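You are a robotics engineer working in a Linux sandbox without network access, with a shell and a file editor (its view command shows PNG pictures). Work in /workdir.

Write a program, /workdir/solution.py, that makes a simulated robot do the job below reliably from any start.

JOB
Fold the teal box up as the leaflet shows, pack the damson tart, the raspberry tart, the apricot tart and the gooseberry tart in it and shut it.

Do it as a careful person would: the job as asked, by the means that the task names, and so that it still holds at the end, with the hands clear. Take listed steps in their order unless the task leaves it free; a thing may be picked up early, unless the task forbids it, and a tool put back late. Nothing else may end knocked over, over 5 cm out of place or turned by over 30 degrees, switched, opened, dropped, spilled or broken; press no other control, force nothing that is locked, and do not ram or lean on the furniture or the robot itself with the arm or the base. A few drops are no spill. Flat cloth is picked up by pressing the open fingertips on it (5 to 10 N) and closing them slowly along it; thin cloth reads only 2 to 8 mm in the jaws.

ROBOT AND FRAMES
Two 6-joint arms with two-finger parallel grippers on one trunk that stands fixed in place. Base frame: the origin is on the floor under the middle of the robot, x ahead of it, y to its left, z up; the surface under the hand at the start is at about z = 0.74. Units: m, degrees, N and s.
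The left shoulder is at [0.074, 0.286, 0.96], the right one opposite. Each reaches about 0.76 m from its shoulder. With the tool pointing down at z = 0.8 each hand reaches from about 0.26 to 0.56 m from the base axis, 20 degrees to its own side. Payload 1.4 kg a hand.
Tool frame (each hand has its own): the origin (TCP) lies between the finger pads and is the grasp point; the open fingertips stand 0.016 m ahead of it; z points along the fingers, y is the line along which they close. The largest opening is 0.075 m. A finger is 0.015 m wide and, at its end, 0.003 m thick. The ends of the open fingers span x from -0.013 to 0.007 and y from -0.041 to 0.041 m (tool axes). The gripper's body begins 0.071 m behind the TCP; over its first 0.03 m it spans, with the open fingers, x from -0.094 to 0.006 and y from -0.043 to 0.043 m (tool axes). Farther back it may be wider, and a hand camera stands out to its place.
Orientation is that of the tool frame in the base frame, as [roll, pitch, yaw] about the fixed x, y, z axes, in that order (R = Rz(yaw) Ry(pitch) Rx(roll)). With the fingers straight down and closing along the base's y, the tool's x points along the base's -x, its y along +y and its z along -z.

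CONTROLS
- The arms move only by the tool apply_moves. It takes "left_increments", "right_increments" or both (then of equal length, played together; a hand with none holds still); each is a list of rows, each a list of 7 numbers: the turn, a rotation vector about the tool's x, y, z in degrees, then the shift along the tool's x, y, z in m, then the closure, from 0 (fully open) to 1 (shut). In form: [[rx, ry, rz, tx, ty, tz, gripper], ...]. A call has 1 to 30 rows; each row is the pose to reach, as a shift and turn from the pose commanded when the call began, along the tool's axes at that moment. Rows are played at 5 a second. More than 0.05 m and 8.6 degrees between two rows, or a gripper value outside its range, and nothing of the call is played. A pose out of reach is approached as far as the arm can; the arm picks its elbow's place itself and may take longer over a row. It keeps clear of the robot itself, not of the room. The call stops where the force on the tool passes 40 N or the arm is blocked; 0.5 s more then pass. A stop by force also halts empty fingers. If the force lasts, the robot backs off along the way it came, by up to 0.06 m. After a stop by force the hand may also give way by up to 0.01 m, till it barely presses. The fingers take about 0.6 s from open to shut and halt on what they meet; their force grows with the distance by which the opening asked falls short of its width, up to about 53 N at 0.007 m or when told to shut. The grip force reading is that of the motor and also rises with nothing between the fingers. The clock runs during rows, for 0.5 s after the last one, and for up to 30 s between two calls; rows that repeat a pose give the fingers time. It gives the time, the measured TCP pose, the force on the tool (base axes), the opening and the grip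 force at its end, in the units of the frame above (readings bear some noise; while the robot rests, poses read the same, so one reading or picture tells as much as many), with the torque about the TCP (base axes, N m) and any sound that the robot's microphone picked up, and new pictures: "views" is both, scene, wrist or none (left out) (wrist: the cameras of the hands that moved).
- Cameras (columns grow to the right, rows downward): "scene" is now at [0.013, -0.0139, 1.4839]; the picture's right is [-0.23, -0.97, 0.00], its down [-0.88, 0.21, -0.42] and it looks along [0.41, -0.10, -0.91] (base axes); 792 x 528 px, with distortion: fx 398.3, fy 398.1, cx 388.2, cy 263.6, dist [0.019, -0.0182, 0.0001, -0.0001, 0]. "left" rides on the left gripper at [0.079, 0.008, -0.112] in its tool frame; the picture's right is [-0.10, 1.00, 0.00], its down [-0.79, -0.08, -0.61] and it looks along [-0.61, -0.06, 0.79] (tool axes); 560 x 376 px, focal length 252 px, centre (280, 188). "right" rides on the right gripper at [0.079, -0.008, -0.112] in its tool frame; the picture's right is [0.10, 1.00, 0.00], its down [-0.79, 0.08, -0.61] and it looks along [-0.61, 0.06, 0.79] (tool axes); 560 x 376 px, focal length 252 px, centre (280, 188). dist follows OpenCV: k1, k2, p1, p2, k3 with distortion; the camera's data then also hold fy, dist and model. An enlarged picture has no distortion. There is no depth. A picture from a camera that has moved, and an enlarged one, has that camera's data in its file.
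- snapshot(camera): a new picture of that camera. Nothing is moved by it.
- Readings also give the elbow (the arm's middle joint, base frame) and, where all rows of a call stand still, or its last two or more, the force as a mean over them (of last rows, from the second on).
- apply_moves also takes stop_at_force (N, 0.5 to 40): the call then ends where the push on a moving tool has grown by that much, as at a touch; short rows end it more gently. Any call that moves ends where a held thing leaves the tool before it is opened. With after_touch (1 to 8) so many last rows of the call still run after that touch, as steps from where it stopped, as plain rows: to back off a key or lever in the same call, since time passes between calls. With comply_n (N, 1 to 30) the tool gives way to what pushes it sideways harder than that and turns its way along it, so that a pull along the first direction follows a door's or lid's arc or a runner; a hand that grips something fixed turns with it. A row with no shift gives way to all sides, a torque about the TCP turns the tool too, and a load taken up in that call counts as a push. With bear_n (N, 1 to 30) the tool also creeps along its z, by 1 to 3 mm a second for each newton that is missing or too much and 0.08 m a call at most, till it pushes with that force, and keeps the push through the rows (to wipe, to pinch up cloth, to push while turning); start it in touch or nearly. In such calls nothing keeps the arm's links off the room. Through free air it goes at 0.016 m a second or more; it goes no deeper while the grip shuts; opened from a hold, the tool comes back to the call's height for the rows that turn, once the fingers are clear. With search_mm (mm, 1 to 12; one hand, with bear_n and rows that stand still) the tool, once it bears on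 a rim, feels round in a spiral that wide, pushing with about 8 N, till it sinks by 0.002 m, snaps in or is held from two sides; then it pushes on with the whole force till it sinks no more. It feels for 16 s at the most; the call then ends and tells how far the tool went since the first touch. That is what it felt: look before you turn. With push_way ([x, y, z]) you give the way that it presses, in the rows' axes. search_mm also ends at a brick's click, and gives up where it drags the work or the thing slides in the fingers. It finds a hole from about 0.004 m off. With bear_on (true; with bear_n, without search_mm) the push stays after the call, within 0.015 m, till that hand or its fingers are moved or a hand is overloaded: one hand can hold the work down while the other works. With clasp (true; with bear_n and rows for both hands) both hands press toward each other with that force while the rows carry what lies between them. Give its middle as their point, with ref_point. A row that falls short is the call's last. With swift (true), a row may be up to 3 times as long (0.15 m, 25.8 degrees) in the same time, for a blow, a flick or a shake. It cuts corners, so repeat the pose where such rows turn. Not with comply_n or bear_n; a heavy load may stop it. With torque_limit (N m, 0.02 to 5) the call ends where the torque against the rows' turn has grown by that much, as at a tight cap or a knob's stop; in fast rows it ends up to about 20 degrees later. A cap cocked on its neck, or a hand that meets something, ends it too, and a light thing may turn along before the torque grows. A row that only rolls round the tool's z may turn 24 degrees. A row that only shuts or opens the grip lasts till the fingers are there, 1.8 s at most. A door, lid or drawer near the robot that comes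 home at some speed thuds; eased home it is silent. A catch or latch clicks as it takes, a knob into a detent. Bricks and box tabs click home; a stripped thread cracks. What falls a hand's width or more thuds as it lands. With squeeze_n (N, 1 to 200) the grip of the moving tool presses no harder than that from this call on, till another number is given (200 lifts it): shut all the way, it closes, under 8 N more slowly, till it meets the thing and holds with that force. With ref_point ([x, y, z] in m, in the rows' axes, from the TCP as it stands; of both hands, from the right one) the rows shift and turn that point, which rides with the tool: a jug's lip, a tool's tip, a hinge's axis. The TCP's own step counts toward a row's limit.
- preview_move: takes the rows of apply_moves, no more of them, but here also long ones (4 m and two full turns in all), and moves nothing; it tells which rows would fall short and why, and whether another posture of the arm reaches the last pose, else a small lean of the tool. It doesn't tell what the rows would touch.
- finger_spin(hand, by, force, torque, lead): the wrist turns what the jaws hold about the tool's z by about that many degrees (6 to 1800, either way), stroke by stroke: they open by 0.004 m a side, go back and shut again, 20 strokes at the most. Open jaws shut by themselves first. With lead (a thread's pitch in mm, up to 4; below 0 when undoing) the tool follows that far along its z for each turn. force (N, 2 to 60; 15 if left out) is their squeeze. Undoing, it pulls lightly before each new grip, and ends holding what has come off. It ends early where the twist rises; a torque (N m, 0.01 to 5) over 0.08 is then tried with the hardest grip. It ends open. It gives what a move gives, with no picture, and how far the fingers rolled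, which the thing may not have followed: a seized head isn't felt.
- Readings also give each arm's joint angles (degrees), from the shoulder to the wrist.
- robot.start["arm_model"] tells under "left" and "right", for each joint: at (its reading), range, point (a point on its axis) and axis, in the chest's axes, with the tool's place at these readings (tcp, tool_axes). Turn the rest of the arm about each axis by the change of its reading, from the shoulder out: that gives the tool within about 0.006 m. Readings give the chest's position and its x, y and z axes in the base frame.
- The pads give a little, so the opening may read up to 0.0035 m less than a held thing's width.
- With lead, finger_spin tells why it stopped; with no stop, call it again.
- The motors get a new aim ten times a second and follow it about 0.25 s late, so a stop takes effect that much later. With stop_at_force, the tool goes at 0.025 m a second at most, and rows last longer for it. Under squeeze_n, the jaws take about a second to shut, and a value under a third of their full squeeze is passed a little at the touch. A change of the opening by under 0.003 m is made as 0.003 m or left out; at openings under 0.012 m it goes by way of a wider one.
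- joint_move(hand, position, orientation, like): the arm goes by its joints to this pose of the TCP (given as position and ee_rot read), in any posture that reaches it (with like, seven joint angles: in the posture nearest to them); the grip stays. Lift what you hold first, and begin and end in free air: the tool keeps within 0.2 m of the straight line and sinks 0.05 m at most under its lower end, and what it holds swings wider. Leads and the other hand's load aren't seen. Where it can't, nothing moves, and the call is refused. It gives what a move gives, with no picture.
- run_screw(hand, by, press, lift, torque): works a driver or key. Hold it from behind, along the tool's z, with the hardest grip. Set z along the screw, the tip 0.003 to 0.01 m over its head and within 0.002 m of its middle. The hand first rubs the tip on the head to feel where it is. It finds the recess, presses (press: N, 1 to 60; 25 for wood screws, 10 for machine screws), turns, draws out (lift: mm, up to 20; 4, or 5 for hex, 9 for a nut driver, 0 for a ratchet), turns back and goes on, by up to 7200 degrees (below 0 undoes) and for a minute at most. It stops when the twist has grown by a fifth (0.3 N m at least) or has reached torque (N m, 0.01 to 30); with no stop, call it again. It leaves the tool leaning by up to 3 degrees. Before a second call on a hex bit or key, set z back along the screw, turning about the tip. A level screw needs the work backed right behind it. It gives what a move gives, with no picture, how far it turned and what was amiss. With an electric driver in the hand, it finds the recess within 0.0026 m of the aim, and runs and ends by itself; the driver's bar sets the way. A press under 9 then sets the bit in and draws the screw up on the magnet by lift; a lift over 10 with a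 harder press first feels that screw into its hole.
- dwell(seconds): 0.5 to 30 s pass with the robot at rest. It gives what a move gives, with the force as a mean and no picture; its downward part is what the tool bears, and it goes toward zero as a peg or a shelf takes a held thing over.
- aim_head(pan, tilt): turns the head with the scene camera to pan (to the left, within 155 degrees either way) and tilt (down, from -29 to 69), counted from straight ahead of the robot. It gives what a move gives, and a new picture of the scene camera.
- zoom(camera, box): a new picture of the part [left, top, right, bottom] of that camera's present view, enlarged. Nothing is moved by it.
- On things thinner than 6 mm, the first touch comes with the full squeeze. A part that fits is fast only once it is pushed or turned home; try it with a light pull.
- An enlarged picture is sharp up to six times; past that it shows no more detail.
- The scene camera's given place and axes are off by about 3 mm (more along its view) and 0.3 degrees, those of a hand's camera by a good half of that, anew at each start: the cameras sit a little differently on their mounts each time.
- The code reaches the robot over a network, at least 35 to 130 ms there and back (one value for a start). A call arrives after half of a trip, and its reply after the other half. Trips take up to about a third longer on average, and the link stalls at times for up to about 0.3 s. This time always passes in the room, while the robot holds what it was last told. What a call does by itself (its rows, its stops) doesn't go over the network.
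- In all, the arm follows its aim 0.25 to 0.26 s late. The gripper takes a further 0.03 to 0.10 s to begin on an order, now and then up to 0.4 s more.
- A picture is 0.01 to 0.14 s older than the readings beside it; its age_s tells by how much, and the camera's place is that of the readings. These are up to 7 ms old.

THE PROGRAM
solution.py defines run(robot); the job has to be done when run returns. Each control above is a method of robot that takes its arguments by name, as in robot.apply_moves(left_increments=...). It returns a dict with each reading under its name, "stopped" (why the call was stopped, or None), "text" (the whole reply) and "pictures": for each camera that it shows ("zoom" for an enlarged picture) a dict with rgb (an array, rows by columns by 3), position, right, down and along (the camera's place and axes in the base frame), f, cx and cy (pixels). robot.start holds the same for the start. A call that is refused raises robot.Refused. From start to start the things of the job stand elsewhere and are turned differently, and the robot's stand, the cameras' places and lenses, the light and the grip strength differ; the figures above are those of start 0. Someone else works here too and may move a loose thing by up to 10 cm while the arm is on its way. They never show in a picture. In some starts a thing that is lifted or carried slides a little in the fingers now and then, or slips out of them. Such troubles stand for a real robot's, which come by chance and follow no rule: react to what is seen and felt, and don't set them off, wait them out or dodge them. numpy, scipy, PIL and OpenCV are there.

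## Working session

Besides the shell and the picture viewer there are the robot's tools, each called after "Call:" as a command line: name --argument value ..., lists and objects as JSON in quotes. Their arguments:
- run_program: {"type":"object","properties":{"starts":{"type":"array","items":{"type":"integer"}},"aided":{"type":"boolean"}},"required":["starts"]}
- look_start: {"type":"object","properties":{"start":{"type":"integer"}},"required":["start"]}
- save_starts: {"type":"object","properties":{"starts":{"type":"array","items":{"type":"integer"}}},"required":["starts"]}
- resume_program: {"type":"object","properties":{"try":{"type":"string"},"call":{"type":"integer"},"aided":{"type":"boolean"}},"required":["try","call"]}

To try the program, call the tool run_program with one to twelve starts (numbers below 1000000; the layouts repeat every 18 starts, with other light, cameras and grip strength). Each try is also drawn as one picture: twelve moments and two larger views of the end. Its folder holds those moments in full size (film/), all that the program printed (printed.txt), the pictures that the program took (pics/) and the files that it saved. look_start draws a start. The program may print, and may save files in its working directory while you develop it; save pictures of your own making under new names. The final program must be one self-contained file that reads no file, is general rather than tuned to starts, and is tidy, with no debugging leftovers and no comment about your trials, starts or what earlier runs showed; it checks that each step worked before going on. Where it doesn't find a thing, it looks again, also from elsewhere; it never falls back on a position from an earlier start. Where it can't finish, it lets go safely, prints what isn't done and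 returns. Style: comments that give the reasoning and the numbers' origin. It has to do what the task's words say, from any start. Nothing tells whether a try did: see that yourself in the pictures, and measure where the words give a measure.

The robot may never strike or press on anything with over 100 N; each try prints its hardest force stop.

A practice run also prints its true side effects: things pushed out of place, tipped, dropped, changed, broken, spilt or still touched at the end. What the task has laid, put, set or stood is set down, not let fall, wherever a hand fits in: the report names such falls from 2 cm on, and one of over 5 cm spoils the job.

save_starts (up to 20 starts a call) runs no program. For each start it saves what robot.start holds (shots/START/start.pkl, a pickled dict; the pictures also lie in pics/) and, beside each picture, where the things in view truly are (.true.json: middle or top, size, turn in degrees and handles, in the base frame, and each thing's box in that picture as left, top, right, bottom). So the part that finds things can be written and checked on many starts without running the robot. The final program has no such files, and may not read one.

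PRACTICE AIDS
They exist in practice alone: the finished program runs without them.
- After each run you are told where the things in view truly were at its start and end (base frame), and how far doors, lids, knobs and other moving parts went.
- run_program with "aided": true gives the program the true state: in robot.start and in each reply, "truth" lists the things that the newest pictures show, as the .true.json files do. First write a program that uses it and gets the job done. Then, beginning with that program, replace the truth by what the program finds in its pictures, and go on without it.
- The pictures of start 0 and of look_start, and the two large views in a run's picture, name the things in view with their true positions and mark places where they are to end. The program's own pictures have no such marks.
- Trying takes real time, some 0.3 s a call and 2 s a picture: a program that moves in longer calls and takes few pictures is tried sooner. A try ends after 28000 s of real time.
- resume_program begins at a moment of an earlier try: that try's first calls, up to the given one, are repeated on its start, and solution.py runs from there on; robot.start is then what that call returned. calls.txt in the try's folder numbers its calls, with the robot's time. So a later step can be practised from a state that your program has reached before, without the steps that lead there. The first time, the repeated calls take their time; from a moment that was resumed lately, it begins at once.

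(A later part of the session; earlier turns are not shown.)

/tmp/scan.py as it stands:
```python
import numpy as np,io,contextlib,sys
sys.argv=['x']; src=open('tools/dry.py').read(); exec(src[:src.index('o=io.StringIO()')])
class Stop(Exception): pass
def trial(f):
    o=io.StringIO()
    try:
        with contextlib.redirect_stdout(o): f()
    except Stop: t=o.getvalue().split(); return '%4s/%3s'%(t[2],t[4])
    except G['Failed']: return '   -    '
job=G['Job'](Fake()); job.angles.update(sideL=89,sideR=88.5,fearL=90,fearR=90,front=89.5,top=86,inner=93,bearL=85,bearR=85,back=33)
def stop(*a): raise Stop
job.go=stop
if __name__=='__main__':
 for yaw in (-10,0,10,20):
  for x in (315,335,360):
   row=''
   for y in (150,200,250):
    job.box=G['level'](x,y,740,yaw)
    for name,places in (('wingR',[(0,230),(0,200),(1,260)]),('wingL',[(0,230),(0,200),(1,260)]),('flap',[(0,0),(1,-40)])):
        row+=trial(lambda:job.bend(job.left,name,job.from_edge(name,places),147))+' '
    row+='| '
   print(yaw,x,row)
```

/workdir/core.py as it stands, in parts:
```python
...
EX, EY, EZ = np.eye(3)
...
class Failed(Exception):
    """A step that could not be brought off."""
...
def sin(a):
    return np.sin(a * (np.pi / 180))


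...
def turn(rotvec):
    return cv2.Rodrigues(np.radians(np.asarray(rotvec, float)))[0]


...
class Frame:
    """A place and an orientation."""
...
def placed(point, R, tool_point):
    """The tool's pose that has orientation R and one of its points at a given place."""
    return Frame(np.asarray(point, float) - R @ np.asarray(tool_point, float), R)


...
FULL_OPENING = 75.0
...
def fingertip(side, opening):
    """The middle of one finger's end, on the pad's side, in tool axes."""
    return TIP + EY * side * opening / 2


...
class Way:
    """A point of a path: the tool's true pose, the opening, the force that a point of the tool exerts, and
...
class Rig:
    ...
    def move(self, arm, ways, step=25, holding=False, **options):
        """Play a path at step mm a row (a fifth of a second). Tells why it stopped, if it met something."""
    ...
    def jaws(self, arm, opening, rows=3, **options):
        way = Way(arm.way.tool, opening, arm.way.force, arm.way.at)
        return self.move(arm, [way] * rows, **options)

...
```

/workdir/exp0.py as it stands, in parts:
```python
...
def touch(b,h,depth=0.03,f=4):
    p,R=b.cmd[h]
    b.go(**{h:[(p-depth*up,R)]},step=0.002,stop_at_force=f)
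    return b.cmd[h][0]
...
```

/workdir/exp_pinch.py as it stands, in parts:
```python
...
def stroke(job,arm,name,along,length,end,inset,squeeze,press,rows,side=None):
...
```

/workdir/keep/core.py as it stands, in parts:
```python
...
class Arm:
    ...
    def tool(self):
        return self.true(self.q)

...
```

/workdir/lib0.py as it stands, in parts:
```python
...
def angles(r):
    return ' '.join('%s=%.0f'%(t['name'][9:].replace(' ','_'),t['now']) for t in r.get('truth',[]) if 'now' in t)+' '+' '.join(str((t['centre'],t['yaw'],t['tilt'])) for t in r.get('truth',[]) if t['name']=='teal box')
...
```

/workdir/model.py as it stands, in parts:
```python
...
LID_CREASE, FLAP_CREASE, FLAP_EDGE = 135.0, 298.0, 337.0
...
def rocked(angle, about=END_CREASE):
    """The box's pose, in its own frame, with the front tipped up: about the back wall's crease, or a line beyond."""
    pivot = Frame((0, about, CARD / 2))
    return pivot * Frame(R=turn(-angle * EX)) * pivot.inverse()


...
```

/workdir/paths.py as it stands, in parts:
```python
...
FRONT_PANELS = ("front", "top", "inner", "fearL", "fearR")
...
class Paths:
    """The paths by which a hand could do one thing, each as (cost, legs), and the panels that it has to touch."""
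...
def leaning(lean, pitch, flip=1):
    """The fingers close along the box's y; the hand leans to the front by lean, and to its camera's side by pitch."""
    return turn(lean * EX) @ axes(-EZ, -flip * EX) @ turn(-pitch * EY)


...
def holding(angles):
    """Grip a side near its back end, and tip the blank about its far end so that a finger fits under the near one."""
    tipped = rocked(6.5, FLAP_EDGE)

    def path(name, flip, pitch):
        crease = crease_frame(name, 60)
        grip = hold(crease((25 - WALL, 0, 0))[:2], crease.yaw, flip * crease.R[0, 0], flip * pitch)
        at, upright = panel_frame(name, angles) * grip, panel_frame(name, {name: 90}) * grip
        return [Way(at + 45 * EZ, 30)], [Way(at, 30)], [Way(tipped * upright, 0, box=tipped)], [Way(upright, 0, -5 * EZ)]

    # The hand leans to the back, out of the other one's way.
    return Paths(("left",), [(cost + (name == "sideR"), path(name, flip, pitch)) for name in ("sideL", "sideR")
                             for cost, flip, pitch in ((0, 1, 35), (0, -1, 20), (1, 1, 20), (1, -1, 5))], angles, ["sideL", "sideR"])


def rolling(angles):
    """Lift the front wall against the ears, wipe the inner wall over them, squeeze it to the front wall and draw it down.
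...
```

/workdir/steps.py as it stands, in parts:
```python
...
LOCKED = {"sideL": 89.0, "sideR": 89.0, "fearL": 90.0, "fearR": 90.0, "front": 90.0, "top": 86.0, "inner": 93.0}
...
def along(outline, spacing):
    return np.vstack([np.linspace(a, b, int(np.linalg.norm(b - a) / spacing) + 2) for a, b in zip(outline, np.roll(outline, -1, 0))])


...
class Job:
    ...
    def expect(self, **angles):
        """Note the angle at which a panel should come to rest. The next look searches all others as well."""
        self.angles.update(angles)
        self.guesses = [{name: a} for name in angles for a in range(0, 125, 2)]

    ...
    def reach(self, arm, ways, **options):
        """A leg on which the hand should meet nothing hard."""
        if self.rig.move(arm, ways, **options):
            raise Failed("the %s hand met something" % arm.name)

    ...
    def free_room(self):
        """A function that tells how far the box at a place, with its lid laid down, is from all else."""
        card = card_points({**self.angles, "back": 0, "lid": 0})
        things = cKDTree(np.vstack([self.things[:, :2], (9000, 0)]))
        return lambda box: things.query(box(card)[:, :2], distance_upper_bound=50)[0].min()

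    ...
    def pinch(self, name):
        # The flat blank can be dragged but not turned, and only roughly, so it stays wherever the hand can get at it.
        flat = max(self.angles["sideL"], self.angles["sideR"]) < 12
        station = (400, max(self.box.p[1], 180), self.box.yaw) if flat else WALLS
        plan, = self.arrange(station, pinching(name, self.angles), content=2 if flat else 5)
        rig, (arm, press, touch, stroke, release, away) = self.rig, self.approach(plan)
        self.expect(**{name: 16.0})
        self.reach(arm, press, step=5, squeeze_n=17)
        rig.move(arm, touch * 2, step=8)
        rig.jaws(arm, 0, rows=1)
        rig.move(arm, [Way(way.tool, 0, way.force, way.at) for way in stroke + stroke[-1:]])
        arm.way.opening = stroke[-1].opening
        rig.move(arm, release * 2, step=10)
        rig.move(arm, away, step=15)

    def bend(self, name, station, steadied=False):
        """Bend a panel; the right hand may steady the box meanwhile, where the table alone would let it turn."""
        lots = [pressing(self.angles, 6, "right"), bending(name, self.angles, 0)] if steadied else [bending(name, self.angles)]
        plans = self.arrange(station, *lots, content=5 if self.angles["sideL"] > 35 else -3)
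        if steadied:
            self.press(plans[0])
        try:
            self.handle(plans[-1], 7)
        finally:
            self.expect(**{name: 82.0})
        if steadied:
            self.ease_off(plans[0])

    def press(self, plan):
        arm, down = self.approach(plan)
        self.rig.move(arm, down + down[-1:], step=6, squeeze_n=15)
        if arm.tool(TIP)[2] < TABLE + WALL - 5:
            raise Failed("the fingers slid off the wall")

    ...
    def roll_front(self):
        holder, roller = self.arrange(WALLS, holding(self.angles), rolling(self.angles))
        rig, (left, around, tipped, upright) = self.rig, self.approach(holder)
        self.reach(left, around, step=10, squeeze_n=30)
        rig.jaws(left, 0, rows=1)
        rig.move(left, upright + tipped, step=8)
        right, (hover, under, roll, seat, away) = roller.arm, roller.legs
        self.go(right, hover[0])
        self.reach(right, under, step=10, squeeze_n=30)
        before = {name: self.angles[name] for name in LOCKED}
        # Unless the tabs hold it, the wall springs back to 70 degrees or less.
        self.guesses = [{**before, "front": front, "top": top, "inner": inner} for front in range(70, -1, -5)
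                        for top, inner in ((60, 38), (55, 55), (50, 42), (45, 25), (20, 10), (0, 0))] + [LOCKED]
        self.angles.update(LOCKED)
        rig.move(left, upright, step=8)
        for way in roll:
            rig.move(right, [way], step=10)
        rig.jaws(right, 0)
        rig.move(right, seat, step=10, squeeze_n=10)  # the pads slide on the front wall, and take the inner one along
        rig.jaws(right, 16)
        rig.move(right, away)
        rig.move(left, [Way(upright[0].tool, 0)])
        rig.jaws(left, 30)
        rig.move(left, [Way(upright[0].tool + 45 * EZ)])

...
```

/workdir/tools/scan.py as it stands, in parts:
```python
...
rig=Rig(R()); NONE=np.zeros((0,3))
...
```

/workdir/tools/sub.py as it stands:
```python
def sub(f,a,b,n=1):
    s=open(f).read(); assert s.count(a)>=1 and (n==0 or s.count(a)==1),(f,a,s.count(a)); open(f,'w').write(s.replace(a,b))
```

```bash
cd /workdir && cat dev.py exp.py tools/build.sh tools/p.sh tools/sims.sh tools/sim.py
```

```text
# ---------------------------------------------------------------- practice only
import pickle, sys, time, traceback
np.set_printoptions(precision=1, suppress=True, linewidth=200)
NAMES = {'left side':'sideL','right side':'sideR','left front ear':'fearL','right front ear':'fearR','left back ear':'bearL','right back ear':'bearR',
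         'front wall':'front','wall top':'top','inner wall':'inner','back wall':'back','lid':'lid','lid flap':'flap','left lid wing':'wingL','right lid wing':'wingR'}
MID = {'base':(0,0,0),'sideL':(-105.6,0,0),'sideR':(105.6,0,0),'fearL':(-106,-112.7,0),'fearR':(106,-112.7,0),'bearL':(-106,110.7,0),'bearR':(106,110.7,0),
       'front':(0,-110.7,0),'top':(0,-138.1,0),'back':(0,110.8,0),'lid':(0,216.5,0),'flap':(0,317.5,0)}
class Spy:
    """counts the calls and keeps the newest truth"""
    def __init__(self, robot): self.robot, self.calls, self.truth, self.pics = robot, 0, robot.start.get('truth', []), 0; self.start, self.Refused = robot.start, robot.Refused
    def resume(self, calls):
        self.calls = calls; self.start = dict(self.dwell(seconds=.5)); self.start['pictures'] = {h: {'rgb': np.zeros((376, 560, 3))} for h in ('left', 'right')}; return self
    def __getattr__(self, name):
        def call(**k):
            self.calls += 1
            r = getattr(self.robot, name)(**k)
            if r.get('truth'): self.truth = r['truth']
            if name == 'zoom': self.pics += 1; self.zoomed = [self.pics, r['pictures']['zoom']['f'], r['pictures']['zoom']['cx']]
            if r.get('stopped'): say('   STOP #%d %s' % (self.calls, r['stopped'].split(';')[0].split('(the read')[0].replace('stopped in ', '').replace('the force on the tool passed its limit at', 'force')[:120]))
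            if 'thud' in r['text'].lower() or 'crack' in r['text'].lower(): say('   SOUND ' + r['text'][-200:])
            return r
        return call
LINES = []
def say(*a): print(*a); LINES.append(' '.join(map(str, a)))
TRUE = dict.fromkeys(PANELS, 0.0)
def truth(job):
    things = job.rig.robot.truth
    T = {t['name'][9:]: t for t in things if t['name'].startswith('teal box')}
    for k, n in NAMES.items():
        TRUE[n] = T[k]['now'] if k in T else job.angles[n]
    tarts = {t['name'].split()[0]: vec(*t['centre']) * 1000 - 9 * EZ for t in things if t['name'].endswith('tart')}
    F = panel_frames(TRUE); A, B = [], []
    for k, n in list(NAMES.items()) + [('', 'base')]:
        if k in T and n in MID: A.append(F[n](MID[n])[:2]); B.append(np.array(T[k]['centre'][:2]) * 1000)
    if len(A) < 3: return None, TRUE, tarts
    A, B = np.array(A), np.array(B); a, b = A - A.mean(0), B - B.mean(0)
    yaw = atan2((a[:,0]*b[:,1]-a[:,1]*b[:,0]).sum(), (a*b).sum()); c = B.mean(0) - turn(yaw*EZ)[:2,:2] @ A.mean(0)
    return level(*c, 740, yaw), TRUE, tarts
SCORE = [0]
_sight_box = sight_box
def sight_box(*a):
    r = _sight_box(*a); SCORE.append(r[0])
    return r
_find_tart, LOW = find_tart, {}
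def find_tart(view, name, middle, reach, cell, table):
    r = _find_tart(view, name, middle, reach, cell, table)
    if cell < 1 and 0.3 < r[1] < min(0.5, LOW.get(name, 1) - 0.03): LOW[name] = r[1]; say('  weak %s %.2f' % (name, r[1]))
    return r
VERBOSE = [0]; STATES = {}
def save(job):
    state = dict(zoom=job.rig.robot.zoomed, job={k: v for k, v in vars(job).items() if k in ('box', 'angles', 'guesses', 'table', 'boards', 'signs', 'tarts', 'things') or type(v) in (int, float, bool, dict, set)},
        arms=[{k: getattr(a, k) for k in ('error', 'mount', 'calibrated', 'parked')} for a in (job.left, job.right)], head=job.head.error, clicks=job.rig.clicks)
    def plain(v):
        if isinstance(v, Frame): return ('F', v.p.round(3).tolist(), rotvec(v.R).round(5).tolist())
        if isinstance(v, np.ndarray): return ('A', v.round(3).tolist())
        if isinstance(v, dict): return {k: plain(x) for k, x in v.items() if k != 'things'}
        if isinstance(v, list): return [plain(x) for x in v]
        return v.item() if isinstance(v, np.generic) else v
    STATES[job.rig.robot.calls] = plain(state); pickle.dump(STATES, open('states.pkl', 'wb'))
def restore(job, S):
    def rich(v):
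        if isinstance(v, tuple) and v[0] == 'F': return Frame(v[1], turn(v[2]))
        if isinstance(v, tuple) and v[0] == 'A': return np.array(v[1])
        if isinstance(v, dict): return {k: rich(x) for k, x in v.items()}
        return [rich(x) for x in v] if isinstance(v, list) else v
    S = rich(S); vars(job).update(S['job']); job.head.error = S['head']; job.rig.clicks = S['clicks']; job.take_stock(); job.table = job.table or [vec(243,-470,740),vec(760,740,740)]
    for arm, a in zip((job.left, job.right), S['arms']):
        vars(arm).update(a); arm.correct(arm.error); arm.take(job.rig.reply); arm.settle(); arm.way.opening = 0 if arm.opening < 2 else arm.opening; job.rig.sync(arm)
def watch(job):
    look, move, choose, arrange, shift = job.look, job.rig.move, job.choose, job.arrange, job.shift
    shown = dict(job.angles)
    def looked():
        del SCORE[:]; look(); box, T, tarts = truth(job); save(job)
        s = '#%d s%.0f%s (%.0f %.0f %.0f)' % (job.rig.robot.calls, 100 * max(SCORE), '!' * ((len(SCORE) - 1) // 3), *job.box.p[:2], job.box.yaw)
        for k, v in job.angles.items():
            if (abs(v - shown[k]) > 3.5 and not (k != 'front' and v == LOCKED.get(k))) or (box and abs(v - T[k]) > 4 and k not in ('top', 'inner')): s += ' %s=%.0f' % (k, v) + ('(%.0f)' % T[k] if box and abs(T[k] - v) > 2 else ''); shown[k] = v
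        for k in FILLINGS:
            if job.angles['lid'] > 80: pass
            elif k not in job.tarts: s += ' no-' + k
            elif k in tarts and np.abs(job.tarts[k] - tarts[k]).max() > 11: s += ' %s off %s' % (k, job.tarts[k] - tarts[k])
            elif job.is_packed(k) and k not in shown: s += ' %s at %s' % (k, job.box.local(job.tarts[k])[:2]); shown[k] = 1
        if len(job.boards) != 1 or len(job.signs) != 1: s += ' boards %d signs %d' % (len(job.boards), len(job.signs))
        say(s + (' clicks %d' % job.rig.clicks if job.rig.clicks != shown.get('c', 0) else '')); shown['c'] = job.rig.clicks
    def arranged(*a, **k):
        t = time.time(); plans = arrange(*a, **k); say('  %s %s' % (sys._getframe(1).f_code.co_name, ' '.join('%s%.0f' % (p.arm.name[0], p.merit) for p in plans))); return plans
    def shifted(goal): say('  ->(%.0f %.0f %.0f)' % (*goal.p[:2], goal.yaw)); shift(goal)
    def traced(arm, ways, *a, **k):
        stop = move(arm, ways, *a, **k)
        f = sys._getframe(1)
        while f.f_code.co_name in ('jaws', 'reach'): f = f.f_back
        if VERBOSE[0] and job.box and f.f_code.co_name != 'travel':
            w = arm.way; at = job.box.local(arm.tool(w.at)); e = at - job.box.local(w.tool(w.at)); old = dict(TRUE); T = truth(job)[1]
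            print('    %s:%s at' % (f.f_code.co_name, arm.name[0]), at, 'e', e, 'F', (arm.force @ job.box.R).round(), 'o%.1f g%.0f' % (arm.opening, arm.grip),
                  ' '.join('%s=%.0f' % (k, v) for k, v in T.items() if abs(v - old[k]) > 1), 'CLICK' if 'click' in job.rig.reply['text'].lower() else '')
        return stop
    job.look, job.rig.move, job.arrange, job.shift = looked, traced, arranged, shifted
def run(robot):
    job = Job(Spy(robot).resume(CALL) if STATE else Spy(robot)); watch(job); t = time.time()
    try:
        if STATE: restore(job, STATE)
        main(job)
    except Exception: say(traceback.format_exc()[-700:] if sys.exc_info()[0] is not Failed else 'FAILED %s' % sys.exc_info()[1])
    print('END calls %d real %.0fs' % (job.rig.robot.calls, time.time() - t)); print('\n' * 3000 + LINES[-1][-100:])
TAIL = 2
def do(job, first=0, last=99):
    for what, done, *act in job.steps()[first:last]:
        if not done(): say('==', act[1] if len(act) > 1 and isinstance(act[1], str) else what)
        job.until(what, done, *act)
def probe(job, arm, tag=''):
    """the true fingertips, from the hand's camera"""
    job.rig.wait(.5); view = View(job.rig.zoom(arm.name, (0, 0), (560, 376)), arm.tool * arm.mount)
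    view.teal[hand_shadow(view, arm.mount, arm.opening)] = np.nan
    seen = fit_box(view, job.box, job.angles, (12, 8, 5, 3, 2, 1.5, 1.5), vec(30, 30, 15, 4, 4, 4))[0]
    f = lambda box, tool: '%s %s' % tuple(box.local(tool(fingertip(s, arm.opening))) for s in (1, -1))
    print('  probe', tag, 'cam', f(seen, arm.tool), 'read', f(job.box, arm.tool), 'plan', f(job.box, arm.way.tool), 'o%.1f' % arm.opening, border_score(view, seen, job.angles))
def snap(job, lo=(-90,-110,0), hi=(90,110,130)):
    job.head.view(job.box(np.array(list(itertools.product(*zip(lo, hi))), float)), 5)
    print('      ', ' '.join('%s=%.0f' % (NAMES[t['name'][9:]], t['now']) for t in job.rig.robot.truth if 'now' in t and NAMES[t['name'][9:]] in family('back')))
def trial(job, name):
    plans = job.choose(job.box, [pinching(name, job.angles)], 1)
    if not plans: return print(name, 'no plan')
    plan, = plans; rig, (arm, press, touch, stroke, release, away) = job.rig, job.approach(plan)
    C = job.box * crease_frame(name); finger = np.sign(touch[0].at[1]); box = job.box; out = []
    def tips(tool, frame=C): return np.array([frame.local(tool(fingertip(s, arm.opening))) for s in (finger, -finger)])[:, ::2].ravel()
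    def note(tag): out.append('%s %s F%s o%.0f a%.0f' % (tag, ' '.join('%.1f' % v for v in tips(arm.tool)), (arm.force @ C.R).round().astype(int)[::2], arm.opening, truth(job)[1][name]))
    job.expect(**{name: 16.0}); job.angles[name] = 0.
    job.reach(arm, press, step=5, squeeze_n=17); note('P')
    rig.move(arm, touch * 2, step=8)
    rig.jaws(arm, 0, rows=1); note('J')
    view = View(rig.zoom(arm.name, (0, 0), (560, 376)), arm.tool * arm.mount); view.teal[hand_shadow(view, arm.mount, arm.opening)] = np.nan
    seen = fit_box(view, job.box, job.angles, (14, 8, 5, 3, 2, 1.5, 1.5), vec(30, 30, 15, 4, 4, 4))[0]
    out.append('cam ' + ' '.join('%.1f' % v for v in tips(arm.tool, seen * crease_frame(name))))
    job.head.view(job.box(card_points(job.angles)))
    rig.move(arm, [Way(way.tool, 0, way.force, way.at) for way in stroke + stroke[-1:]]); note('S')
    arm.way.opening = stroke[-1].opening
    rig.move(arm, release * 2, step=10)
    rig.move(arm, away, step=15)
    print('   ', name, 'f%d' % finger, arm.joints(touch[0]).round().astype(int), ' | '.join(out)); job.look()
def main(job):
    job.begin(); do(job, 0, 1)
    for name in ('sideL', 'sideR', 'wingL', 'wingR'):
        for _ in range(2):
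            if job.angles[name] < 6: trial(job, name)
# usage: build.sh [RUN CALL]
cd /workdir && python3 - "$@" <<'P'
import sys,glob,pickle
t='\nSTATE = None\n'
if len(sys.argv)>2:
    S=pickle.load(open(glob.glob('runs/%s%s'%(sys.argv[1],'' if 'start' in sys.argv[1] else '*'))[0]+'/states.pkl','rb')); t='\nSTATE = %r\nCALL = %s\n'%(S[int(sys.argv[2])],sys.argv[2])
s=''.join(open(f).read() for f in 'core.py model.py sight.py paths.py steps.py dev.py exp.py'.split())+t
open('solution.py','w').write(s); exec(s)
P
# printed text of the newest run (or of runs/$1*), one line a step; FROM=regex starts at that step
for n in ${@:-$(ls /workdir/runs | tail -1 | cut -c1-3)}; do for d in /workdir/runs/${n}*/; do case $n in *start*) [ $(basename $d) = $n ] || continue;; esac; echo "--- $(basename $d)"; sed '/^END calls/q' $d/printed.txt | grep -v '^$' | python3 -c "
import sys,re,os
out=''
for l in sys.stdin:
    l=l.rstrip()[:200]; l=re.sub(r'^(raising|turning|rolling|loosening|folding|packing|shutting|learning) the [a-z ]*: ','!! ',l); out+=('\n'+l) if l.startswith(('==','    ','END','FAILED','Trace')) else ' '+l.strip()
out=re.sub(r'== (packing the|rolling the|raising the|learning the|shutting the) (\w+)( tart| wall over| wall| arm)?',r'== \2',out).replace('== ','')
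m=re.search('^'+os.environ.get('FROM','sideL'),out,re.M); print(out[m.start() if m else 0:])"; done; done
export OMP_NUM_THREADS=1 OPENBLAS_NUM_THREADS=1; cd /workdir; echo ${@:-$(seq 0 17)} | xargs -n1 -P2 python3 tools/sim.py 2>&1
# usage: sim.py layouts...   dry run of the whole job with an ideal robot (env SEED, SHOVE=mm)
exec(open('/workdir/tools/env.py').read())
class Ideal:
    Refused=Failed
    def __init__(s): s.start=R.start; s.r=dict(R.start); s.calls=0; s.tart=False
    def pose(s,h): return Frame(vec(*s.r[h+'_position'])*1000,Rotation.from_euler('xyz',s.r[h+'_ee_rot'],degrees=True).as_matrix())
    def put(s,h,T):
        s.r=dict(s.r); s.calls+=1
        s.r.update({h+'_position':T.p/1000,h+'_ee_rot':Rotation.from_matrix(T.R).as_euler('xyz',degrees=True),h+'_joint angles':np.insert(inverse(1 if h=='left' else -1,T),2,0)}); return s.r
    def apply_moves(s,**k):
        for h in ('left','right'):
            if h+'_increments' in k:
                rows=np.vstack([np.zeros(7),k[h+'_increments']]); assert len(rows)<32
                for a,b in zip(rows,rows[1:]):
                    if np.linalg.norm(a[3:6]-b[3:6])>.05 or np.linalg.norm(rotvec(turn(a[:3]).T@turn(b[:3])))>8.6: raise Failed('REFUSED row')
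                r=rows[-1]; s.put(h,s.pose(h)*Frame(r[3:6]*1000,turn(r[:3]))); s.r[h+'_opening']=max(.075*(1-r[6]),.05*s.tart)
        return s.r
    def joint_move(s,hand,position,orientation,like): return s.put(hand,Frame(vec(*position)*1000,Rotation.from_euler('xyz',orientation,degrees=True).as_matrix()))
    def dwell(s,seconds): return s.r
def sim(n,seed=0,shove=0):
    rnd=np.random.default_rng(seed*100+n); job=env(n); rb=job.rig.robot=Ideal(); log=[]; last={}
    for arm in (job.left,job.right):
        arm.correct(USUAL_ERROR+rnd.normal(0,.6,14)*ERROR_SPREAD); arm.calibrated=arm.parked=True; arm.take(rb.r); arm.settle()
    def look():
        job.park(job.left); job.park(job.right); job.guesses=[]; job.take_stock()
    arrange,shift,bend,pack,press=job.arrange,job.shift,job.bend,job.pack,job.press
    def arranged(*a,**k): last['p']=arrange(*a,**k); log.append(','.join('%s%.0f'%(p.arm.name[0],p.merit) for p in last['p'])); return last['p']
    def jiggle(s):
        old=job.box; job.box=job.box*level(*rnd.normal(0,s,2),0,rnd.normal(0,s/3))
    def shifted(goal):
        old=job.box; inside=[k for k in job.tarts if job.is_packed(k)]; shift(goal); jiggle(1.5); log.append('>(%.0f %.0f %.0f)'%(*job.box.p[:2],job.box.yaw))
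        for k in inside: job.tarts[k]=job.box(old.local(job.tarts[k]))
    def bent(name,*a):
        a0=job.angles[name]
        try: bend(name,*a)
        finally: job.angles[name]=a0
        job.angles[name]={'side':77 if a0>28 else 46,'flap':71}.get(name[:4],86); jiggle(3)
    def packed():
        rb.tart=True; name=[k for k in FILLINGS if not job.is_packed(k)][0]
        try: pack()
        finally: rb.tart=False
        p=last['p'][0].legs[3][0].tool((0,0,9)); job.tarts[name]=vec(*p[:2],743)
    def pressed(plan): job.approach(plan); job.rig.move(plan.arm,plan.legs[1]); job.rig.clicks=2
    shut=job.shut
    def closed(): shut(); job.tarts={}
    job.shut=closed
    job.look,job.arrange,job.shift,job.bend,job.pack,job.press=look,arranged,shifted,bent,packed,pressed
    job.box_moved=lambda:False; job.hand_view=lambda arm:None; job.find_tart=lambda v,name,near:near
    t=time.time(); when=rnd.integers(2,20) if shove else -1
    try:
        for i,st in enumerate(job.steps()):
            if i==when:
                room=job.free_room(); inside=[k for k in job.tarts if job.is_packed(k)]
                for _ in range(50):
                    a=rnd.uniform(0,360); d=vec(cos(a),sin(a),0)*shove
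                    if room(job.box+d)>10 and job.footing(job.box+d)>-10:
                        job.box=job.box+d; log.append('SHOVE(%.0f %.0f)'%tuple(job.box.p[:2]))
                        for k in inside: job.tarts[k]=job.tarts[k]+d
                        break
            if not st[1](): log.append('|'+(st[3] if len(st)>3 else st[0].split()[2])[:5])
            job.until(*st)
    except Failed as e: log.append('FAILED %s'%e)
    print(n,'' if job.known else '(env?)','%.0fs'%(time.time()-t),' '.join(log),flush=True); return job
if __name__=='__main__' and 'LIB' not in globals():
    for n in sys.argv[1:]: sim(int(n),int(os.environ.get('SEED',0)),float(os.environ.get('SHOVE',0)))
```

```bash
cd /workdir && ls keep; grep -n -A24 "^def rolling" keep/paths_074.py; grep -n -A28 "def roll_front" keep/steps_074.py; cat tools/env.py; cat tools/over.py
```

```text
core.py
core_c6.py
dev.py
model.py
paths_074.py
paths_c6.py
paths_ramp.py
steps.py
steps_074.py
steps_c6.py
steps_c6b.py
steps_ramp.py
252:def rolling(angles):
253-    """Lift the front wall against the ears, wipe the inner wall over them, and squeeze it to the front wall.
254-
255-    The front wall has to stand upright before the inner wall meets the ears, or it drags them along.
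256-    """
257-    def path(x, pitch):
258-        def way(y, z, lean, opening, push=0.0, press=0.0):
259-            at = fingertip(1, opening)
260-            return Way(placed((x, y, z), leaning(lean, pitch), at), opening, (0, push, -press), at)
261-
262-        return ([way(-205, 48, 40, 0)], [way(-200, 18, 40, 0), way(-164, 16, 40, 0)], [way(*point) for point in (
263-            (-164, 50, 40, 0, 0, -1), (-148, 70, 40, 0, 1, -1), (-120, 76, 40, 0, 2), (-90, 80, 35, 45, 3),
264-            (-70, 79, 35, 45, 4, 2), (-55, 69, 35, 45, 4, 4), (-46, 50, 17, 45, 3, 5), (-44, 33, 0, 45, 2, 5),
265-            (-50, 17, 0, 38, 1, 3), (-60, 5, 0, 28, 0, 1), (-74, 5, 0, 14))], [way(-61, 68, 0, 40)])
266-
267-    return Paths(("right",), [(pitch / 10 - x / 15, path(x, pitch)) for x in (0, -20) for pitch in (0, 15, 25, 35, 42)],
268-                 angles, FRONT_PANELS + ("base",))
269-
270-
271-def pressing(angles, force, hands, leans, y=3.5 - END_CREASE):
272-    """The shut fingertips bear on the top of the double wall, lying across it so as not to miss it, or on the lid.
273-
274-    They touch before they press: the aim for a force lies to the side, too, where the hand leans.
275-    """
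276-    def path(lean, pitch, quarter):
338:    def roll_front(self):
339-        holder, roller = self.arrange(WALLS, holding(self.angles), rolling(self.angles))
340-        rig, (left, around, tipped, upright) = self.rig, self.approach(holder)
341-        self.reach(left, around, step=10, squeeze_n=30)
342-        rig.jaws(left, 0, rows=1)
343-        rig.move(left, upright + tipped, step=8)
344-        right, (hover, under, roll, away) = roller.arm, roller.legs
345-        self.go(right, hover[0])
346-        self.reach(right, under, step=10, squeeze_n=30)
347-        before = {name: self.angles[name] for name in LOCKED}
348-        # Unless the tabs hold it, the wall springs back to 70 degrees or less.
349-        self.guesses = [{**before, "front": front, "top": top, "inner": inner} for front in range(70, -1, -5)
350-                        for top, inner in ((60, 38), (55, 55), (50, 42), (45, 25), (20, 10), (0, 0))] + [LOCKED]
351-        self.angles.update(LOCKED)
352-        rig.move(left, upright, step=8)
353-        for way in roll:
354-            rig.move(right, [way], step=10)
355-        rig.jaws(right, 0)
356-        rig.jaws(right, 40)
357-        rig.move(right, away)
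358-        rig.move(left, [Way(upright[0].tool, 0)])
359-        rig.jaws(left, 30)
360-        rig.move(left, [Way(upright[0].tool + 45 * EZ)])
361-
362-    def lock_front(self):
363-        """Roll the front wall over the ears; once it stays there, press its tabs home."""
364-        if self.angles["front"] < 80:
365-            return self.roll_front()
366-        plan, = self.arrange(WALLS, pressing(self.angles, 28, ("left",), (0,)), content=0)
JOB=1
exec(open('/workdir/tools/scan.py').read())
import json,glob
def rich(v):
    if isinstance(v, tuple) and v[0] == 'F': return Frame(v[1], turn(v[2]))
    if isinstance(v, tuple) and v[0] == 'A': return np.array(v[1])
    if isinstance(v, dict): return {k: rich(x) for k, x in v.items()}
    return [rich(x) for x in v] if isinstance(v, list) else v
R.Refused=Failed
def env(n):
    job=Job(R()); T={t['name']:t for t in json.load(open('/workdir/shots/%d/pics/000_scene.true.json'%n))['things']}
    job.box=L(*LAYOUTS[n]); job.tarts={k:vec(*T[k+' tart']['centre'])*1000-9*EZ for k in FILLINGS}
    c=np.mean(list(job.tarts.values()),0); job.boards=[L(*c[:2],T['damson tart']['yaw'])([(-82,-92,0),(82,-92,0),(82,92,0),(-82,92,0)])]
    job.edge={10:132,12:224}.get(n,job.box(card_points({}))[:,0].min()-30); job.known=False
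    for f in glob.glob('/workdir/runs/*/states.pkl'):
        if int(f.split('start')[1].split('/')[0])%18==n:
            S=rich(list(pickle.load(open(f,'rb')).values())[0])['job']; job.edge,job.signs=S['table'][0][0] if 'table' in S else S['edge'],S['signs']; job.known=True; break
    job.table=[vec(job.edge,-470,740),vec(760,740,740)]; job.take_stock(); return job
def why(lot,box,job=None,n=6):
    rg=job.rig if job else rig; things=job.things if job else NONE; out=[]
    for cost,tools,legs in lot.paths:
      for arm in (rg.left,rg.right):
        if arm.name not in lot.hands: continue
        W=[w.on(box) for w in sum(legs,[])]; m=[float(arm.margin(w)) for w in W]; i=int(np.argmin(m))
        if m[i]<-80: out.append((-90,cost,arm.name,'reach',i)); continue
        c=[rg.clearance(arm,w.tool,w.opening,things) for w in W]; f=[cdist(arm.bulk_at(w.tool)[1],w.box(lot.card)).min()-FOREARM_RADIUS for w in W]
        out.append((round(min(m[i],min(c),min(f)),1),round(cost,1),arm.name,'joint',round(m[i],1),i,arm.joints(W[i]).round(),'clear',round(min(c),1),int(np.argmin(c)),'fore',round(min(f),1)))
    for o in sorted(out,key=lambda o:-o[0])[:n]: print(*o)
# usage: over.py RUN call[w] ...   draws the state of that call on the picture -> /tmp/a.png
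exec(open('/workdir/tools/env.py').read())
def rundir(r): return sorted(glob.glob('/workdir/runs/%s%s'%(r,'' if 'start' in r else '*')))[-1]
def pic(r,n):
    f=glob.glob(rundir(r)+'/pics/%03d_*.png'%n)[0]; d=json.load(open(f[:-4]+'.json')); d['rgb']=cv2.imread(f)[...,::-1].copy(); return d
def pic_at(r,c,wide=False):
    k,f,cx=pickle.load(open(rundir(r)+'/states.pkl','rb'))[c]['zoom']; fs=sorted(glob.glob(rundir(r)+'/pics/*_zoom.json'),key=lambda f:int(os.path.basename(f).split('_')[0]))
    i=next(i for i in range(k-1,len(fs)) if abs(json.load(open(fs[i]))['f']-f)+abs(json.load(open(fs[i]))['cx']-cx)<.2)
    return pic(r,int(os.path.basename(fs[i-wide]).split('_')[0]))
def state(r,c):
    S=rich(pickle.load(open(rundir(r)+'/states.pkl','rb'))[c]); job=Job(R()); vars(job).update(S['job']); job.head.error=S['head']; job.take_stock()
    for arm,a in zip((job.left,job.right),S['arms']): vars(arm).update(a); arm.correct(arm.error); arm.take(R.start); arm.settle()
    return job
def view_of(p,job):
    v=View(p,given_frame(p)*job.head.error); cv2.fillPoly(v.teal,[np.int32(v.project([(x,y,TABLE) for x,y in ((0,-600),(STAND,-600),(STAND,600),(0,600))]))],np.nan); return v
def draw(p,v,box,angles,job=None):
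    im=(255*(p['rgb'][...,::-1]/255.)**0.7).astype(np.uint8).copy()
    P,N,_=teal_borders(v.frame.p,box,angles); t=v.at(v.teal,P[:,None]+vec(-1.5,1.5)[:,None]*N[:,None]); s=t[:,0]-t[:,1]
    for q,k in zip(v.project(P),s): cv2.circle(im,tuple(np.int32(q*4)),4,(0,255,255) if k>.5 else (0,0,255),-1,shift=2)
    for o in (job.boards+job.signs) if job else (): cv2.polylines(im,[np.int32(v.project(o))],True,(255,0,255))
    return im
def sheet(ims,cols=2,w=640):
    ims=[cv2.resize(i,(w,w*2//3),interpolation=cv2.INTER_AREA) for i in ims]; cols=min(cols,len(ims))
    while len(ims)%cols: ims.append(0*ims[0])
    cv2.imwrite('/tmp/a.png',np.vstack([np.hstack(ims[i:i+cols]) for i in range(0,len(ims),cols)]))
if 'LIB' not in globals():
    ims=[]
    for a in sys.argv[2:]:
        c=int(a.rstrip('w')); job=state(sys.argv[1],c); p=pic_at(sys.argv[1],c,a[-1]=='w'); ims.append(draw(p,view_of(p,job),job.box,job.angles,job))
    sheet(ims)
```

```bash
cd /workdir && FROM=front sh tools/p.sh 075_start1 075_start41 075_start45 075_start50 | cut -c1-900
```

```text
--- 075_start1
front roll_front l8 r4 #315 s91 (363 264 2) front=52 top=61 inner=38 roll_front l8 r4 STOP #337 row 10 (right hand): force 42 N #350 s80 (361 263 1) front=43 top=22 inner=12 roll_front l8 r4 [r -1 -81 12.4 o13.4 F-1 T47/110.5] [r -2 -81 12.5 o0.6 F0 T47/110.5] [r 1 -80 10.1 o0.6 F1 T47/110.5] [r 1 -81 10.4 o15.4 F0 T47/110.5] #384 s88 (361 265 1) front=17 top=48 inner=29 roll_front l8 r4 [r -3 -82 11.8 o16.2 F-1 T48/112.4] [r -2 -82 12.3 o0.6 F0 T48/112.4] [r -0 -82 9.9 o0.6 F0 T48/112.4] [r -0 -82 9.2 o15.7 F-1 T48/111.3] #418 s88 (361 265 2) roll_front l8 r4 [r -1 -81 11.6 o15.7 F-2 T46/109.5] [r -1 -81 12.4 o0.6 F-0 T46/109.5] [r 1 -81 10.9 o0.6 F2 T46/109.5] [r 1 -82 11.0 o15.4 F1 T46/108.4] #452 s87 (361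 268 1) ->(360 220 10)
                             ~~~~~~~^^^^^^^^^ File "solution.py", line 1656, in arrange
    self.shift(goal)
    ~~~~~~~~~~^^^^^^ File "solution.py", line 1970, in shifted
    def shifted(goal): say('  ->(%.0f %.0f %.0f)' % (*goal.p[:2], goal.yaw)); shift(goal)
                                                                              ~~~~~^^^^^^ File "solution.py", line 1667, in shift
    room, means = self.free_room(), [(dragging, self.drag, Frame(goal.p, self.box.R))] * (self.angles["front"] < 80)
                                    ~~~~~~~~~~~~~~~~~~~~~~~~~~~~~~~~~~~~~~~~~~~~~~~~~~~^~~~~~~~~~~~~~~~~~~~~~~~~~~~~ TypeError: can't multiply sequence by non-int of type 'numpy.bool'
END calls 452 real 2153s
--- 075_start41
front roll_front l8 r4 #316 s98 (366 246 3) front=52 top=61 inner=38 roll_front l8 r4 STOP #338 row 4 (right hand): force 46 N #352 s98 (376 245 4) roll_front l8 r4 STOP #374 row 5 (right hand): force 46 N #388 s98 (388 244 4) roll_front l8 r4 STOP #410 row 8 (right hand): force 42 N #424 s92 (387 244 4) front=39 top=55 inner=55 roll_front l8 r4 [r -2 -82 11.0 o14.1 F-2 T48/109.3] [r -1 -82 12.5 o0.4 F0 T48/109.3] [r 0 -81 10.6 o0.8 F0 T48/109.3] [r -0 -82 9.9 o15.6 F-0 T47/108.7] #459 s96 (385 245 4) front=16 top=49 inner=28 roll_front l8 r4 [r -1 -81 11.6 o14.4 F-3 T48/110.1] [r -2 -83 11.2 o0.8 F1 T48/110.1] [r -0 -82 9.8 o0.8 F-0 T48/110.1] [r -0 -83 9.5 o15.6 F-1 T47/107.7] #494 s96 (383 246 5)
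FAILED rolling the front wall over
END calls 494 real 2364s
--- 075_start45
front roll_front l8 r4 #367 s89 (365 248 1) front=53 top=48 inner=40 fearL=98 roll_front l8 r4 STOP #389 row 4 (right hand): force 45 N #403 s85 (371 248 2) front=44 top=54 inner=54 roll_front l8 r4 STOP #426 row 4 (right hand): force 45 N #439 s86 (376 247 3) roll_front l8 r4 STOP #462 row 4 (right hand): force 45 N #475 s86 (381 247 4) roll_front l8 r4 STOP #498 row 5 (right hand): force 47 N #511 s87 (388 247 5) roll_front l8 r4 STOP #534 row 8 (right hand): force 42 N #547 s80 (387 243 4) front=38
FAILED rolling the front wall over
END calls 547 real 2568s
--- 075_start50
front roll_front l8 r4 #314 s91 (362 268 4) front=52 top=60 inner=37 roll_front l8 r4 STOP #336 row 8 (right hand): force 48 N #349 s84 (361 268 3) front=39 top=55 inner=55 roll_front l8 r4 [r 3 -78 17.3 o14.0 F-1 T70/139.9] [r 3 -80 17.3 o0.7 F1 T70/145.3] [r 5 -81 13.0 o0.7 F-1 T67/137.5] [r 5 -81 13.2 o15.8 F1 T64/127.5] #383 s89 (360 268 3) front=16 top=48 inner=34 roll_front l8 r4 [r -0 -82 13.0 o14.4 F0 T48/109.3] [r -0 -81 13.8 o0.4 F-0 T48/109.3] [r 1 -80 12.6 o0.4 F1 T48/109.3] [r 0 -81 11.6 o15.5 F1 T48/109.3] #417 s83 (358 270 4) top=0 inner=0 roll_front l8 r4 [r -2 -82 12.2 o14.0 F-0 T47/107.7] [r -1 -82 13.6 o0.7 F-0 T47/107.7] [r 0 -81 11.5 o0.7 F1 T47/107.7] [r -1 -82 10.1 o15.8 F-0 T47/107.7] #451 s81 (357 271 5) roll_front l8 r4 [r -2 -80 11.5 o14.0 F-3 T46/106.6] [r -1 -80 13.1 o0.7 F-0 T46/106.6] [r 1 -80 12.6 o0.7 F0 T46/106.6] [r 1 -81 11.9 o15.8 F1 T46/106.6] #486 s
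FAILED rolling the front wall over
END calls 486 real 2322s
```

```bash
cd /workdir && for d in runs/075_start*; do echo "$(basename $d): $(grep -A8 -m1 'roll_front' $d/printed.txt | tr '\n' ' ' | tr -s ' ' | cut -c1-330)"; done
```

```text
075_start0:  roll_front l8 r4 [r 2 -77 16.2 o17.9 F3 T80/255.0] [r 3 -82 16.7 o8.7 F2 T70/270.1] [r -0 -82 7.2 o9.2 F-2 T81/270.1 C C] "heard: click, click" [r 0 -82 7.4 o16.2 F-2 T81/268.5] #337 s96 (369 250 2) front=90 clicks 2 lock_front l8 [l -5 -80 43.5 o0.0 F26 T89/268.9] 
075_start1:  roll_front l8 r4 #315 s91 (363 264 2) front=52 top=61 inner=38 roll_front l8 r4 STOP #337 row 10 (right hand): force 42 N #350 s80 (361 263 1) front=43 top=22 inner=12 roll_front l8 r4 [r -1 -81 12.4 o13.4 F-1 T47/110.5] [r -2 -81 12.5 o0.6 F0 T47/110.5] [r 1 -80 10.1 o0.6 F1 T47/110.5] 
075_start10:  roll_front l8 r6 [r 0 -78 13.9 o14.4 F1 T73/260.7] [r -1 -80 13.6 o8.6 F2 T72/270.0] [r 2 -82 13.0 o8.6 F5 T74/270.0] [r 1 -82 12.1 o15.8 F3 T75/268.5] #344 s97 (357 231 4) front=90 lock_front l8 [l -4 -82 46.0 o0.0 F27 T90/269.4 C C] "heard: click, click" 
075_start3:  roll_front l8 r4 [r 1 -76 14.2 o16.4 F1 T76/257.9] [r 1 -80 14.1 o8.8 F1 T72/270.1] [r -1 -81 6.4 o9.1 F-0 T81/270.0 C C] "heard: click, click" [r -1 -81 6.0 o16.1 F-3 T81/268.5] #318 s96 (361 247 4) front=90 clicks 2 lock_front l8 [l -4 -81 45.1 o0.0 F26 T91/269.3] 
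075_start38:  roll_front l6 r4 [r 2 -79 14.6 o8.9 F2 T72/270.1] [r 1 -79 6.5 o9.2 F-0 T81/270.0 C C] "heard: click, click" [r 0 -82 8.4 o16.2 F-2 T81/268.5] #318 s94 (366 244 2) front=90 clicks 2 lock_front l8 [l -5 -80 44.7 o0.0 F25 T89/269.3] #328 s95 (366 244 2) 
075_start40:  roll_front l8 r4 [r -1 -75 14.8 o16.5 F2 T78/256.9] [r 1 -79 14.7 o9.0 F3 T72/270.1] [r 0 -80 5.9 o9.3 F-4 T81/270.0 C C] "heard: click, click" [r 1 -82 8.5 o16.2 F-1 T81/268.5] #384 s96 (368 252 2) front=90 clicks 2 lock_front l8 [l -5 -81 44.9 o0.0 F26 T89/268.8] 
075_start41:  roll_front l8 r4 #316 s98 (366 246 3) front=52 top=61 inner=38 roll_front l8 r4 STOP #338 row 4 (right hand): force 46 N #352 s98 (376 245 4) roll_front l8 r4 STOP #374 row 5 (right hand): force 46 N #388 s98 (388 244 4) roll_front l8 r4 
075_start42: 
075_start43:  roll_front l8 r4 [r 2 -79 15.0 o9.5 F2 T69/268.4] [r -0 -82 8.0 o9.5 F-3 T81/270.0 C C] "heard: click, click" [r 0 -82 9.1 o16.4 F-2 T80/268.5] #391 s88 (365 248 1) front=90 clicks 2 lock_front l8 [l -5 -79 44.1 o0.0 F26 T90/268.9] #401 s88 (365 248 1) 
075_start45:  roll_front l8 r4 #367 s89 (365 248 1) front=53 top=48 inner=40 fearL=98 roll_front l8 r4 STOP #389 row 4 (right hand): force 45 N #403 s85 (371 248 2) front=44 top=54 inner=54 roll_front l8 r4 STOP #426 row 4 (right hand): force 45 N #439 s86 (376 247 3) roll_front l8 r4 
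075_start47: 
075_start50:  roll_front l8 r4 #314 s91 (362 268 4) front=52 top=60 inner=37 roll_front l8 r4 STOP #336 row 8 (right hand): force 48 N #349 s84 (361 268 3) front=39 top=55 inner=55 roll_front l8 r4 [r 3 -78 17.3 o14.0 F-1 T70/139.9] [r 3 -80 17.3 o0.7 F1 T70/145.3] [r 5 -81 13.0 o0.7 F-1 T67/137.5] 
```

```bash
cd /workdir && cat tools/scan.py tools/sub.py && cat > /tmp/e1.py <<'E'
exec(open('/workdir/tools/sub.py').read())
sub('steps.py','''        room, means = self.free_room(), [(dragging, self.drag, Frame(goal.p, self.box.R))] * (self.angles["front"] < 80)
        if max(self.angles["sideL"], self.angles["sideR"]) > 12:
            means.insert(0, (carrying, self.handle, goal))
''','''        room, means = self.free_room(), []
        if max(self.angles["sideL"], self.angles["sideR"]) > 12:
            means.append((carrying, self.handle, goal))
        if self.angles["front"] < 80:
            means.append((dragging, self.drag, Frame(goal.p, self.box.R)))
''')
sub('paths.py','''    """Grip a side near its back end, and tip the blank about its far end so that a finger fits under the near one."""
    tipped = rocked(6.5, FLAP_EDGE)
''','''    """Grip a side near its back end, and tip the blank about its far end if a finger doesn't fit under the near one."""
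    tipped = rocked(6.5 if angles["front"] + angles["top"] + angles["inner"] < 35 else 0, FLAP_EDGE)
''')
s=open('paths.py').read(); a=s.index('def rolling'); b=s.index('def pressing')
s=s[:a]+'''def rolling(angles):
    """Lift the front wall against the ears, wipe the inner wall over them, squeeze it to the front wall and draw it down.

    The front wall has to stand upright before the inner wall meets the ears, or it drags them along.
    The points are the inner fingertip's y and z, the lean, the opening, the push and the press.
    """
    wipe = [(-55, 69, 35, 45, 4, 4), (-46, 50, 17, 45, 3, 5), (-44, 33, 0, 45, 2, 5), (-50, 17, 0, 38, 1, 3), (-60, 5, 0, 28, 0, 1)]
    if angles["front"] > 80:
        hover, down, roll = (-63, 80, 0, 40), [(-63, 12, 0, 40)], [(-63, 6, 0, 40)]
    elif angles["top"] + angles["inner"] > 45:  # a wall that has sprung back is stood up by the outer finger
        hover, down = (-155, 100, 40, 75), [(-155, 60, 40, 75)]
        roll = [(-93, 63, 40, 75), (-68, 70, 40, 75, 1), (-35, 81, 40, 75, 3)] + wipe
    else:
        hover, down = (-205, 48, 40, 0), [(-200, 18, 40, 0), (-164, 16, 40, 0)]
        roll = [(-164, 50, 40, 0, 0, -1), (-148, 70, 40, 0, 1, -1), (-120, 76, 40, 0, 2), (-90, 80, 35, 45, 3), (-70, 79, 35, 45, 4, 2)] + wipe

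    def path(x, pitch):
        def way(y, z, lean, opening, push=0.0, press=0.0):
            at = fingertip(1, opening)
            return Way(placed((x, y, z), leaning(lean, pitch), at), opening, (0, push, -press), at)

        # The tabs rub on the base till they are over their slots; leaning the wall out lifts them off it.
        low = 6 + 6 * sin(pitch)
        rock = [way(-82, low + lean / 6, lean, 0) for lean in (0, 10, 10, 0)]
        seat = [way(-83, low, 0, 0, 0, press) for press in (24, 24, 0)]
        # The jaws leave wide open and go high, so that they miss a wall that springs up again.
        away = [way(-46, z, 0, FULL_OPENING) for z in (low + 3, low + 3, 100)]
        return ([way(*hover)], [way(*point) for point in down], [way(*point) for point in roll + [(-74, 5, 0, 14)]],
                rock, [way(-76, low + 7, 0, 15)], seat, away)

    return Paths(("right",), [(pitch / 10 - x / 15, path(x, pitch)) for x in (0, -20) for pitch in (0, 15, 25, 35, 42)],
                 angles, FRONT_PANELS + ("base",))


'''+s[b:]
open('paths.py','w').write(s)
sub('steps.py','''(hover, under, roll, seat, away) = roller''','''(hover, under, roll, rock, up, seat, away) = roller''')
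sub('steps.py','''        self.guesses = [{**before, "front": front, "top": top, "inner": inner} for front in range(70, -1, -5)
                        for top, inner in ((60, 38), (55, 55), (50, 42), (45, 25), (20, 10), (0, 0))] + [LOCKED]
''','''        self.guesses = [{**before, "front": front, "top": 0.58 * curl, "inner": 0.42 * curl}
                        for front in (52, *range(0, 73, 4)) for curl in (100, *range(0, 121, 10))] + [LOCKED]
''')
sub('steps.py','''        rig.jaws(right, 0)
        rig.move(right, seat, step=10, squeeze_n=10)  # the pads slide on the front wall, and take the inner one along
        rig.jaws(right, 16)
''','''        for squeeze in (40, 53, 53):
            rig.move(right, rock, step=10, squeeze_n=squeeze)
            if right.opening < 11.5:  # the finished wall is 9.6 mm thick
                rig.jaws(right, up[0].opening)
                rig.move(right, up * 2, step=8)
                rig.jaws(right, 0, squeeze_n=30)
                rig.move(right, seat, step=10, squeeze_n=10)  # the pads slide on the front wall, and take the inner one along
                break
        rig.jaws(right, right.opening + 7)
''')
s=open('steps.py').read(); a=s.index('        self.expect(**{name: 16.0})'); b=s.index('    def bend(self')
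s=s[:a]+'''        self.expect(**{name: 16.0})

        def amended(way, opening=None, roll=0.0):
            R = way.tool.R @ turn(-roll * np.sign(way.at[1]) * EX)
            return Way(placed(way.tool(way.at) - deeper * EZ, R, way.at), way.opening if opening is None else opening, way.force, way.at)

        # The press rolls the hand, so the outer finger may pass over the edge; it is then aimed lower.
        for roll in (2.5, 4.5, 6.5):
            self.reach(arm, press[:1] * 2, step=5, squeeze_n=17)
            for deeper in np.arange(5) * 0.6:  # close to the robot, a mm in height makes 15 N
                if rig.move(arm, [amended(press[1], roll=roll)], step=5) or arm.force[2] > 25:
                    break
            rig.move(arm, [amended(touch[0], roll=roll)] * 2, step=8)
            rig.jaws(arm, 0, rows=1)
            if arm.opening > touch[0].opening - 5:
                break
            rig.move(arm, [Way(press[0].tool + 3 * EZ, arm.opening)], step=10)
            rig.jaws(arm, press[0].opening)
        else:
            raise Failed("the finger passed over the edge")
        rig.move(arm, [amended(way, 0) for way in stroke + stroke[-1:]])
        arm.way.opening = stroke[-1].opening
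        rig.move(arm, release * 2, step=10)
        rig.move(arm, away, step=15)

'''+s[b:]
open('steps.py','w').write(s)
sub('steps.py','tries=6','tries=12')
E
python3 /tmp/e1.py
```

```text
import sys,time,pickle,os,numpy as np
exec(''.join(open('/workdir/'+f).read() for f in ('core.py','model.py','sight.py','paths.py')+(('steps.py',) if 'JOB' in globals() else ())))
np.set_printoptions(precision=1,suppress=True,linewidth=200)
def reply(qs):
    d={'clock':0,'stopped':None,'text':'','truth':[]}
    for h,q in qs.items():
        T=forward(1 if h=='left' else -1,np.array(q,float))[0]
        d.update({h+'_position':(T.p/1000).tolist(),h+'_ee_rot':Rotation.from_matrix(T.R).as_euler('xyz',degrees=True),h+'_opening':.075,h+'_force':[0,0,0],h+'_gripper_force':0,h+'_joint angles':np.insert(q,2,0)})
    return d
class R: start=reply({h:(-72,10,80,75,90,0) for h in('left','right')})
rig=Rig(R()); NONE=np.zeros((0,3))
L=lambda x,y,yaw:level(x,y,740,yaw)
FLAT={n:0. for n in PANELS}
SIDES=dict(FLAT,sideL=79,sideR=79); EARS=dict(SIDES,fearL=80,fearR=80)
TRAY=dict(FLAT,sideL=89,sideR=89,fearL=90,fearR=90,front=90,top=82,inner=97); BEARS=dict(TRAY,bearR=85,bearL=88)
UP=dict(BEARS,wingL=17,wingR=17,back=32,lid=-2); READY=dict(UP,wingL=85,wingR=85,flap=85)
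LAYOUTS=[(368,126,37),(476,154,-13),(435,58,6),(518,296,-12),(325,297,14),(426,81,-25),(347,221,-36),(488,114,-16),(388,35,-2),(341,189,35),(314,326,19),(344,268,-15),(434,338,-5),(408,82,13),(468,136,-23),(328,156,-5),(350,87,52),(463,248,17)]
def show(b): return '  .  ' if b is None else '%s%4.1f'%(b.arm.name[0],b.merit)
def chart(ps,yaws,xs=range(500,279,-30),ys=range(400,-1,-50)):
    print('     '+' | '.join(('yaw %d'%a).ljust(3*len(ys)) for a in yaws))
    for x in xs:
        row=[]
        for a in yaws:
            c=''
            for y in ys:
                bs=[]
                for p in ps:
                    bs.append(next(p.plans(rig,L(x,y,a),NONE,1,bs[-1].arm.bulk_at(bs[-1].legs[-1][-1].tool) if bs and bs[-1].arm.name not in p.hands else None),None))
                    if bs[-1] is None: break
                c+='  .' if bs[-1] is None else '%s%2d'%('r' if bs[-1].arm.name=='right' and len(ps[-1].hands)>1 else ' ',min(b.merit for b in bs))
            row.append(c)
        print(x,' '+' | '.join(row))
def sub(f,a,b,n=1):
    s=open(f).read(); assert s.count(a)>=1 and (n==0 or s.count(a)==1),(f,a,s.count(a)); open(f,'w').write(s.replace(a,b))
```

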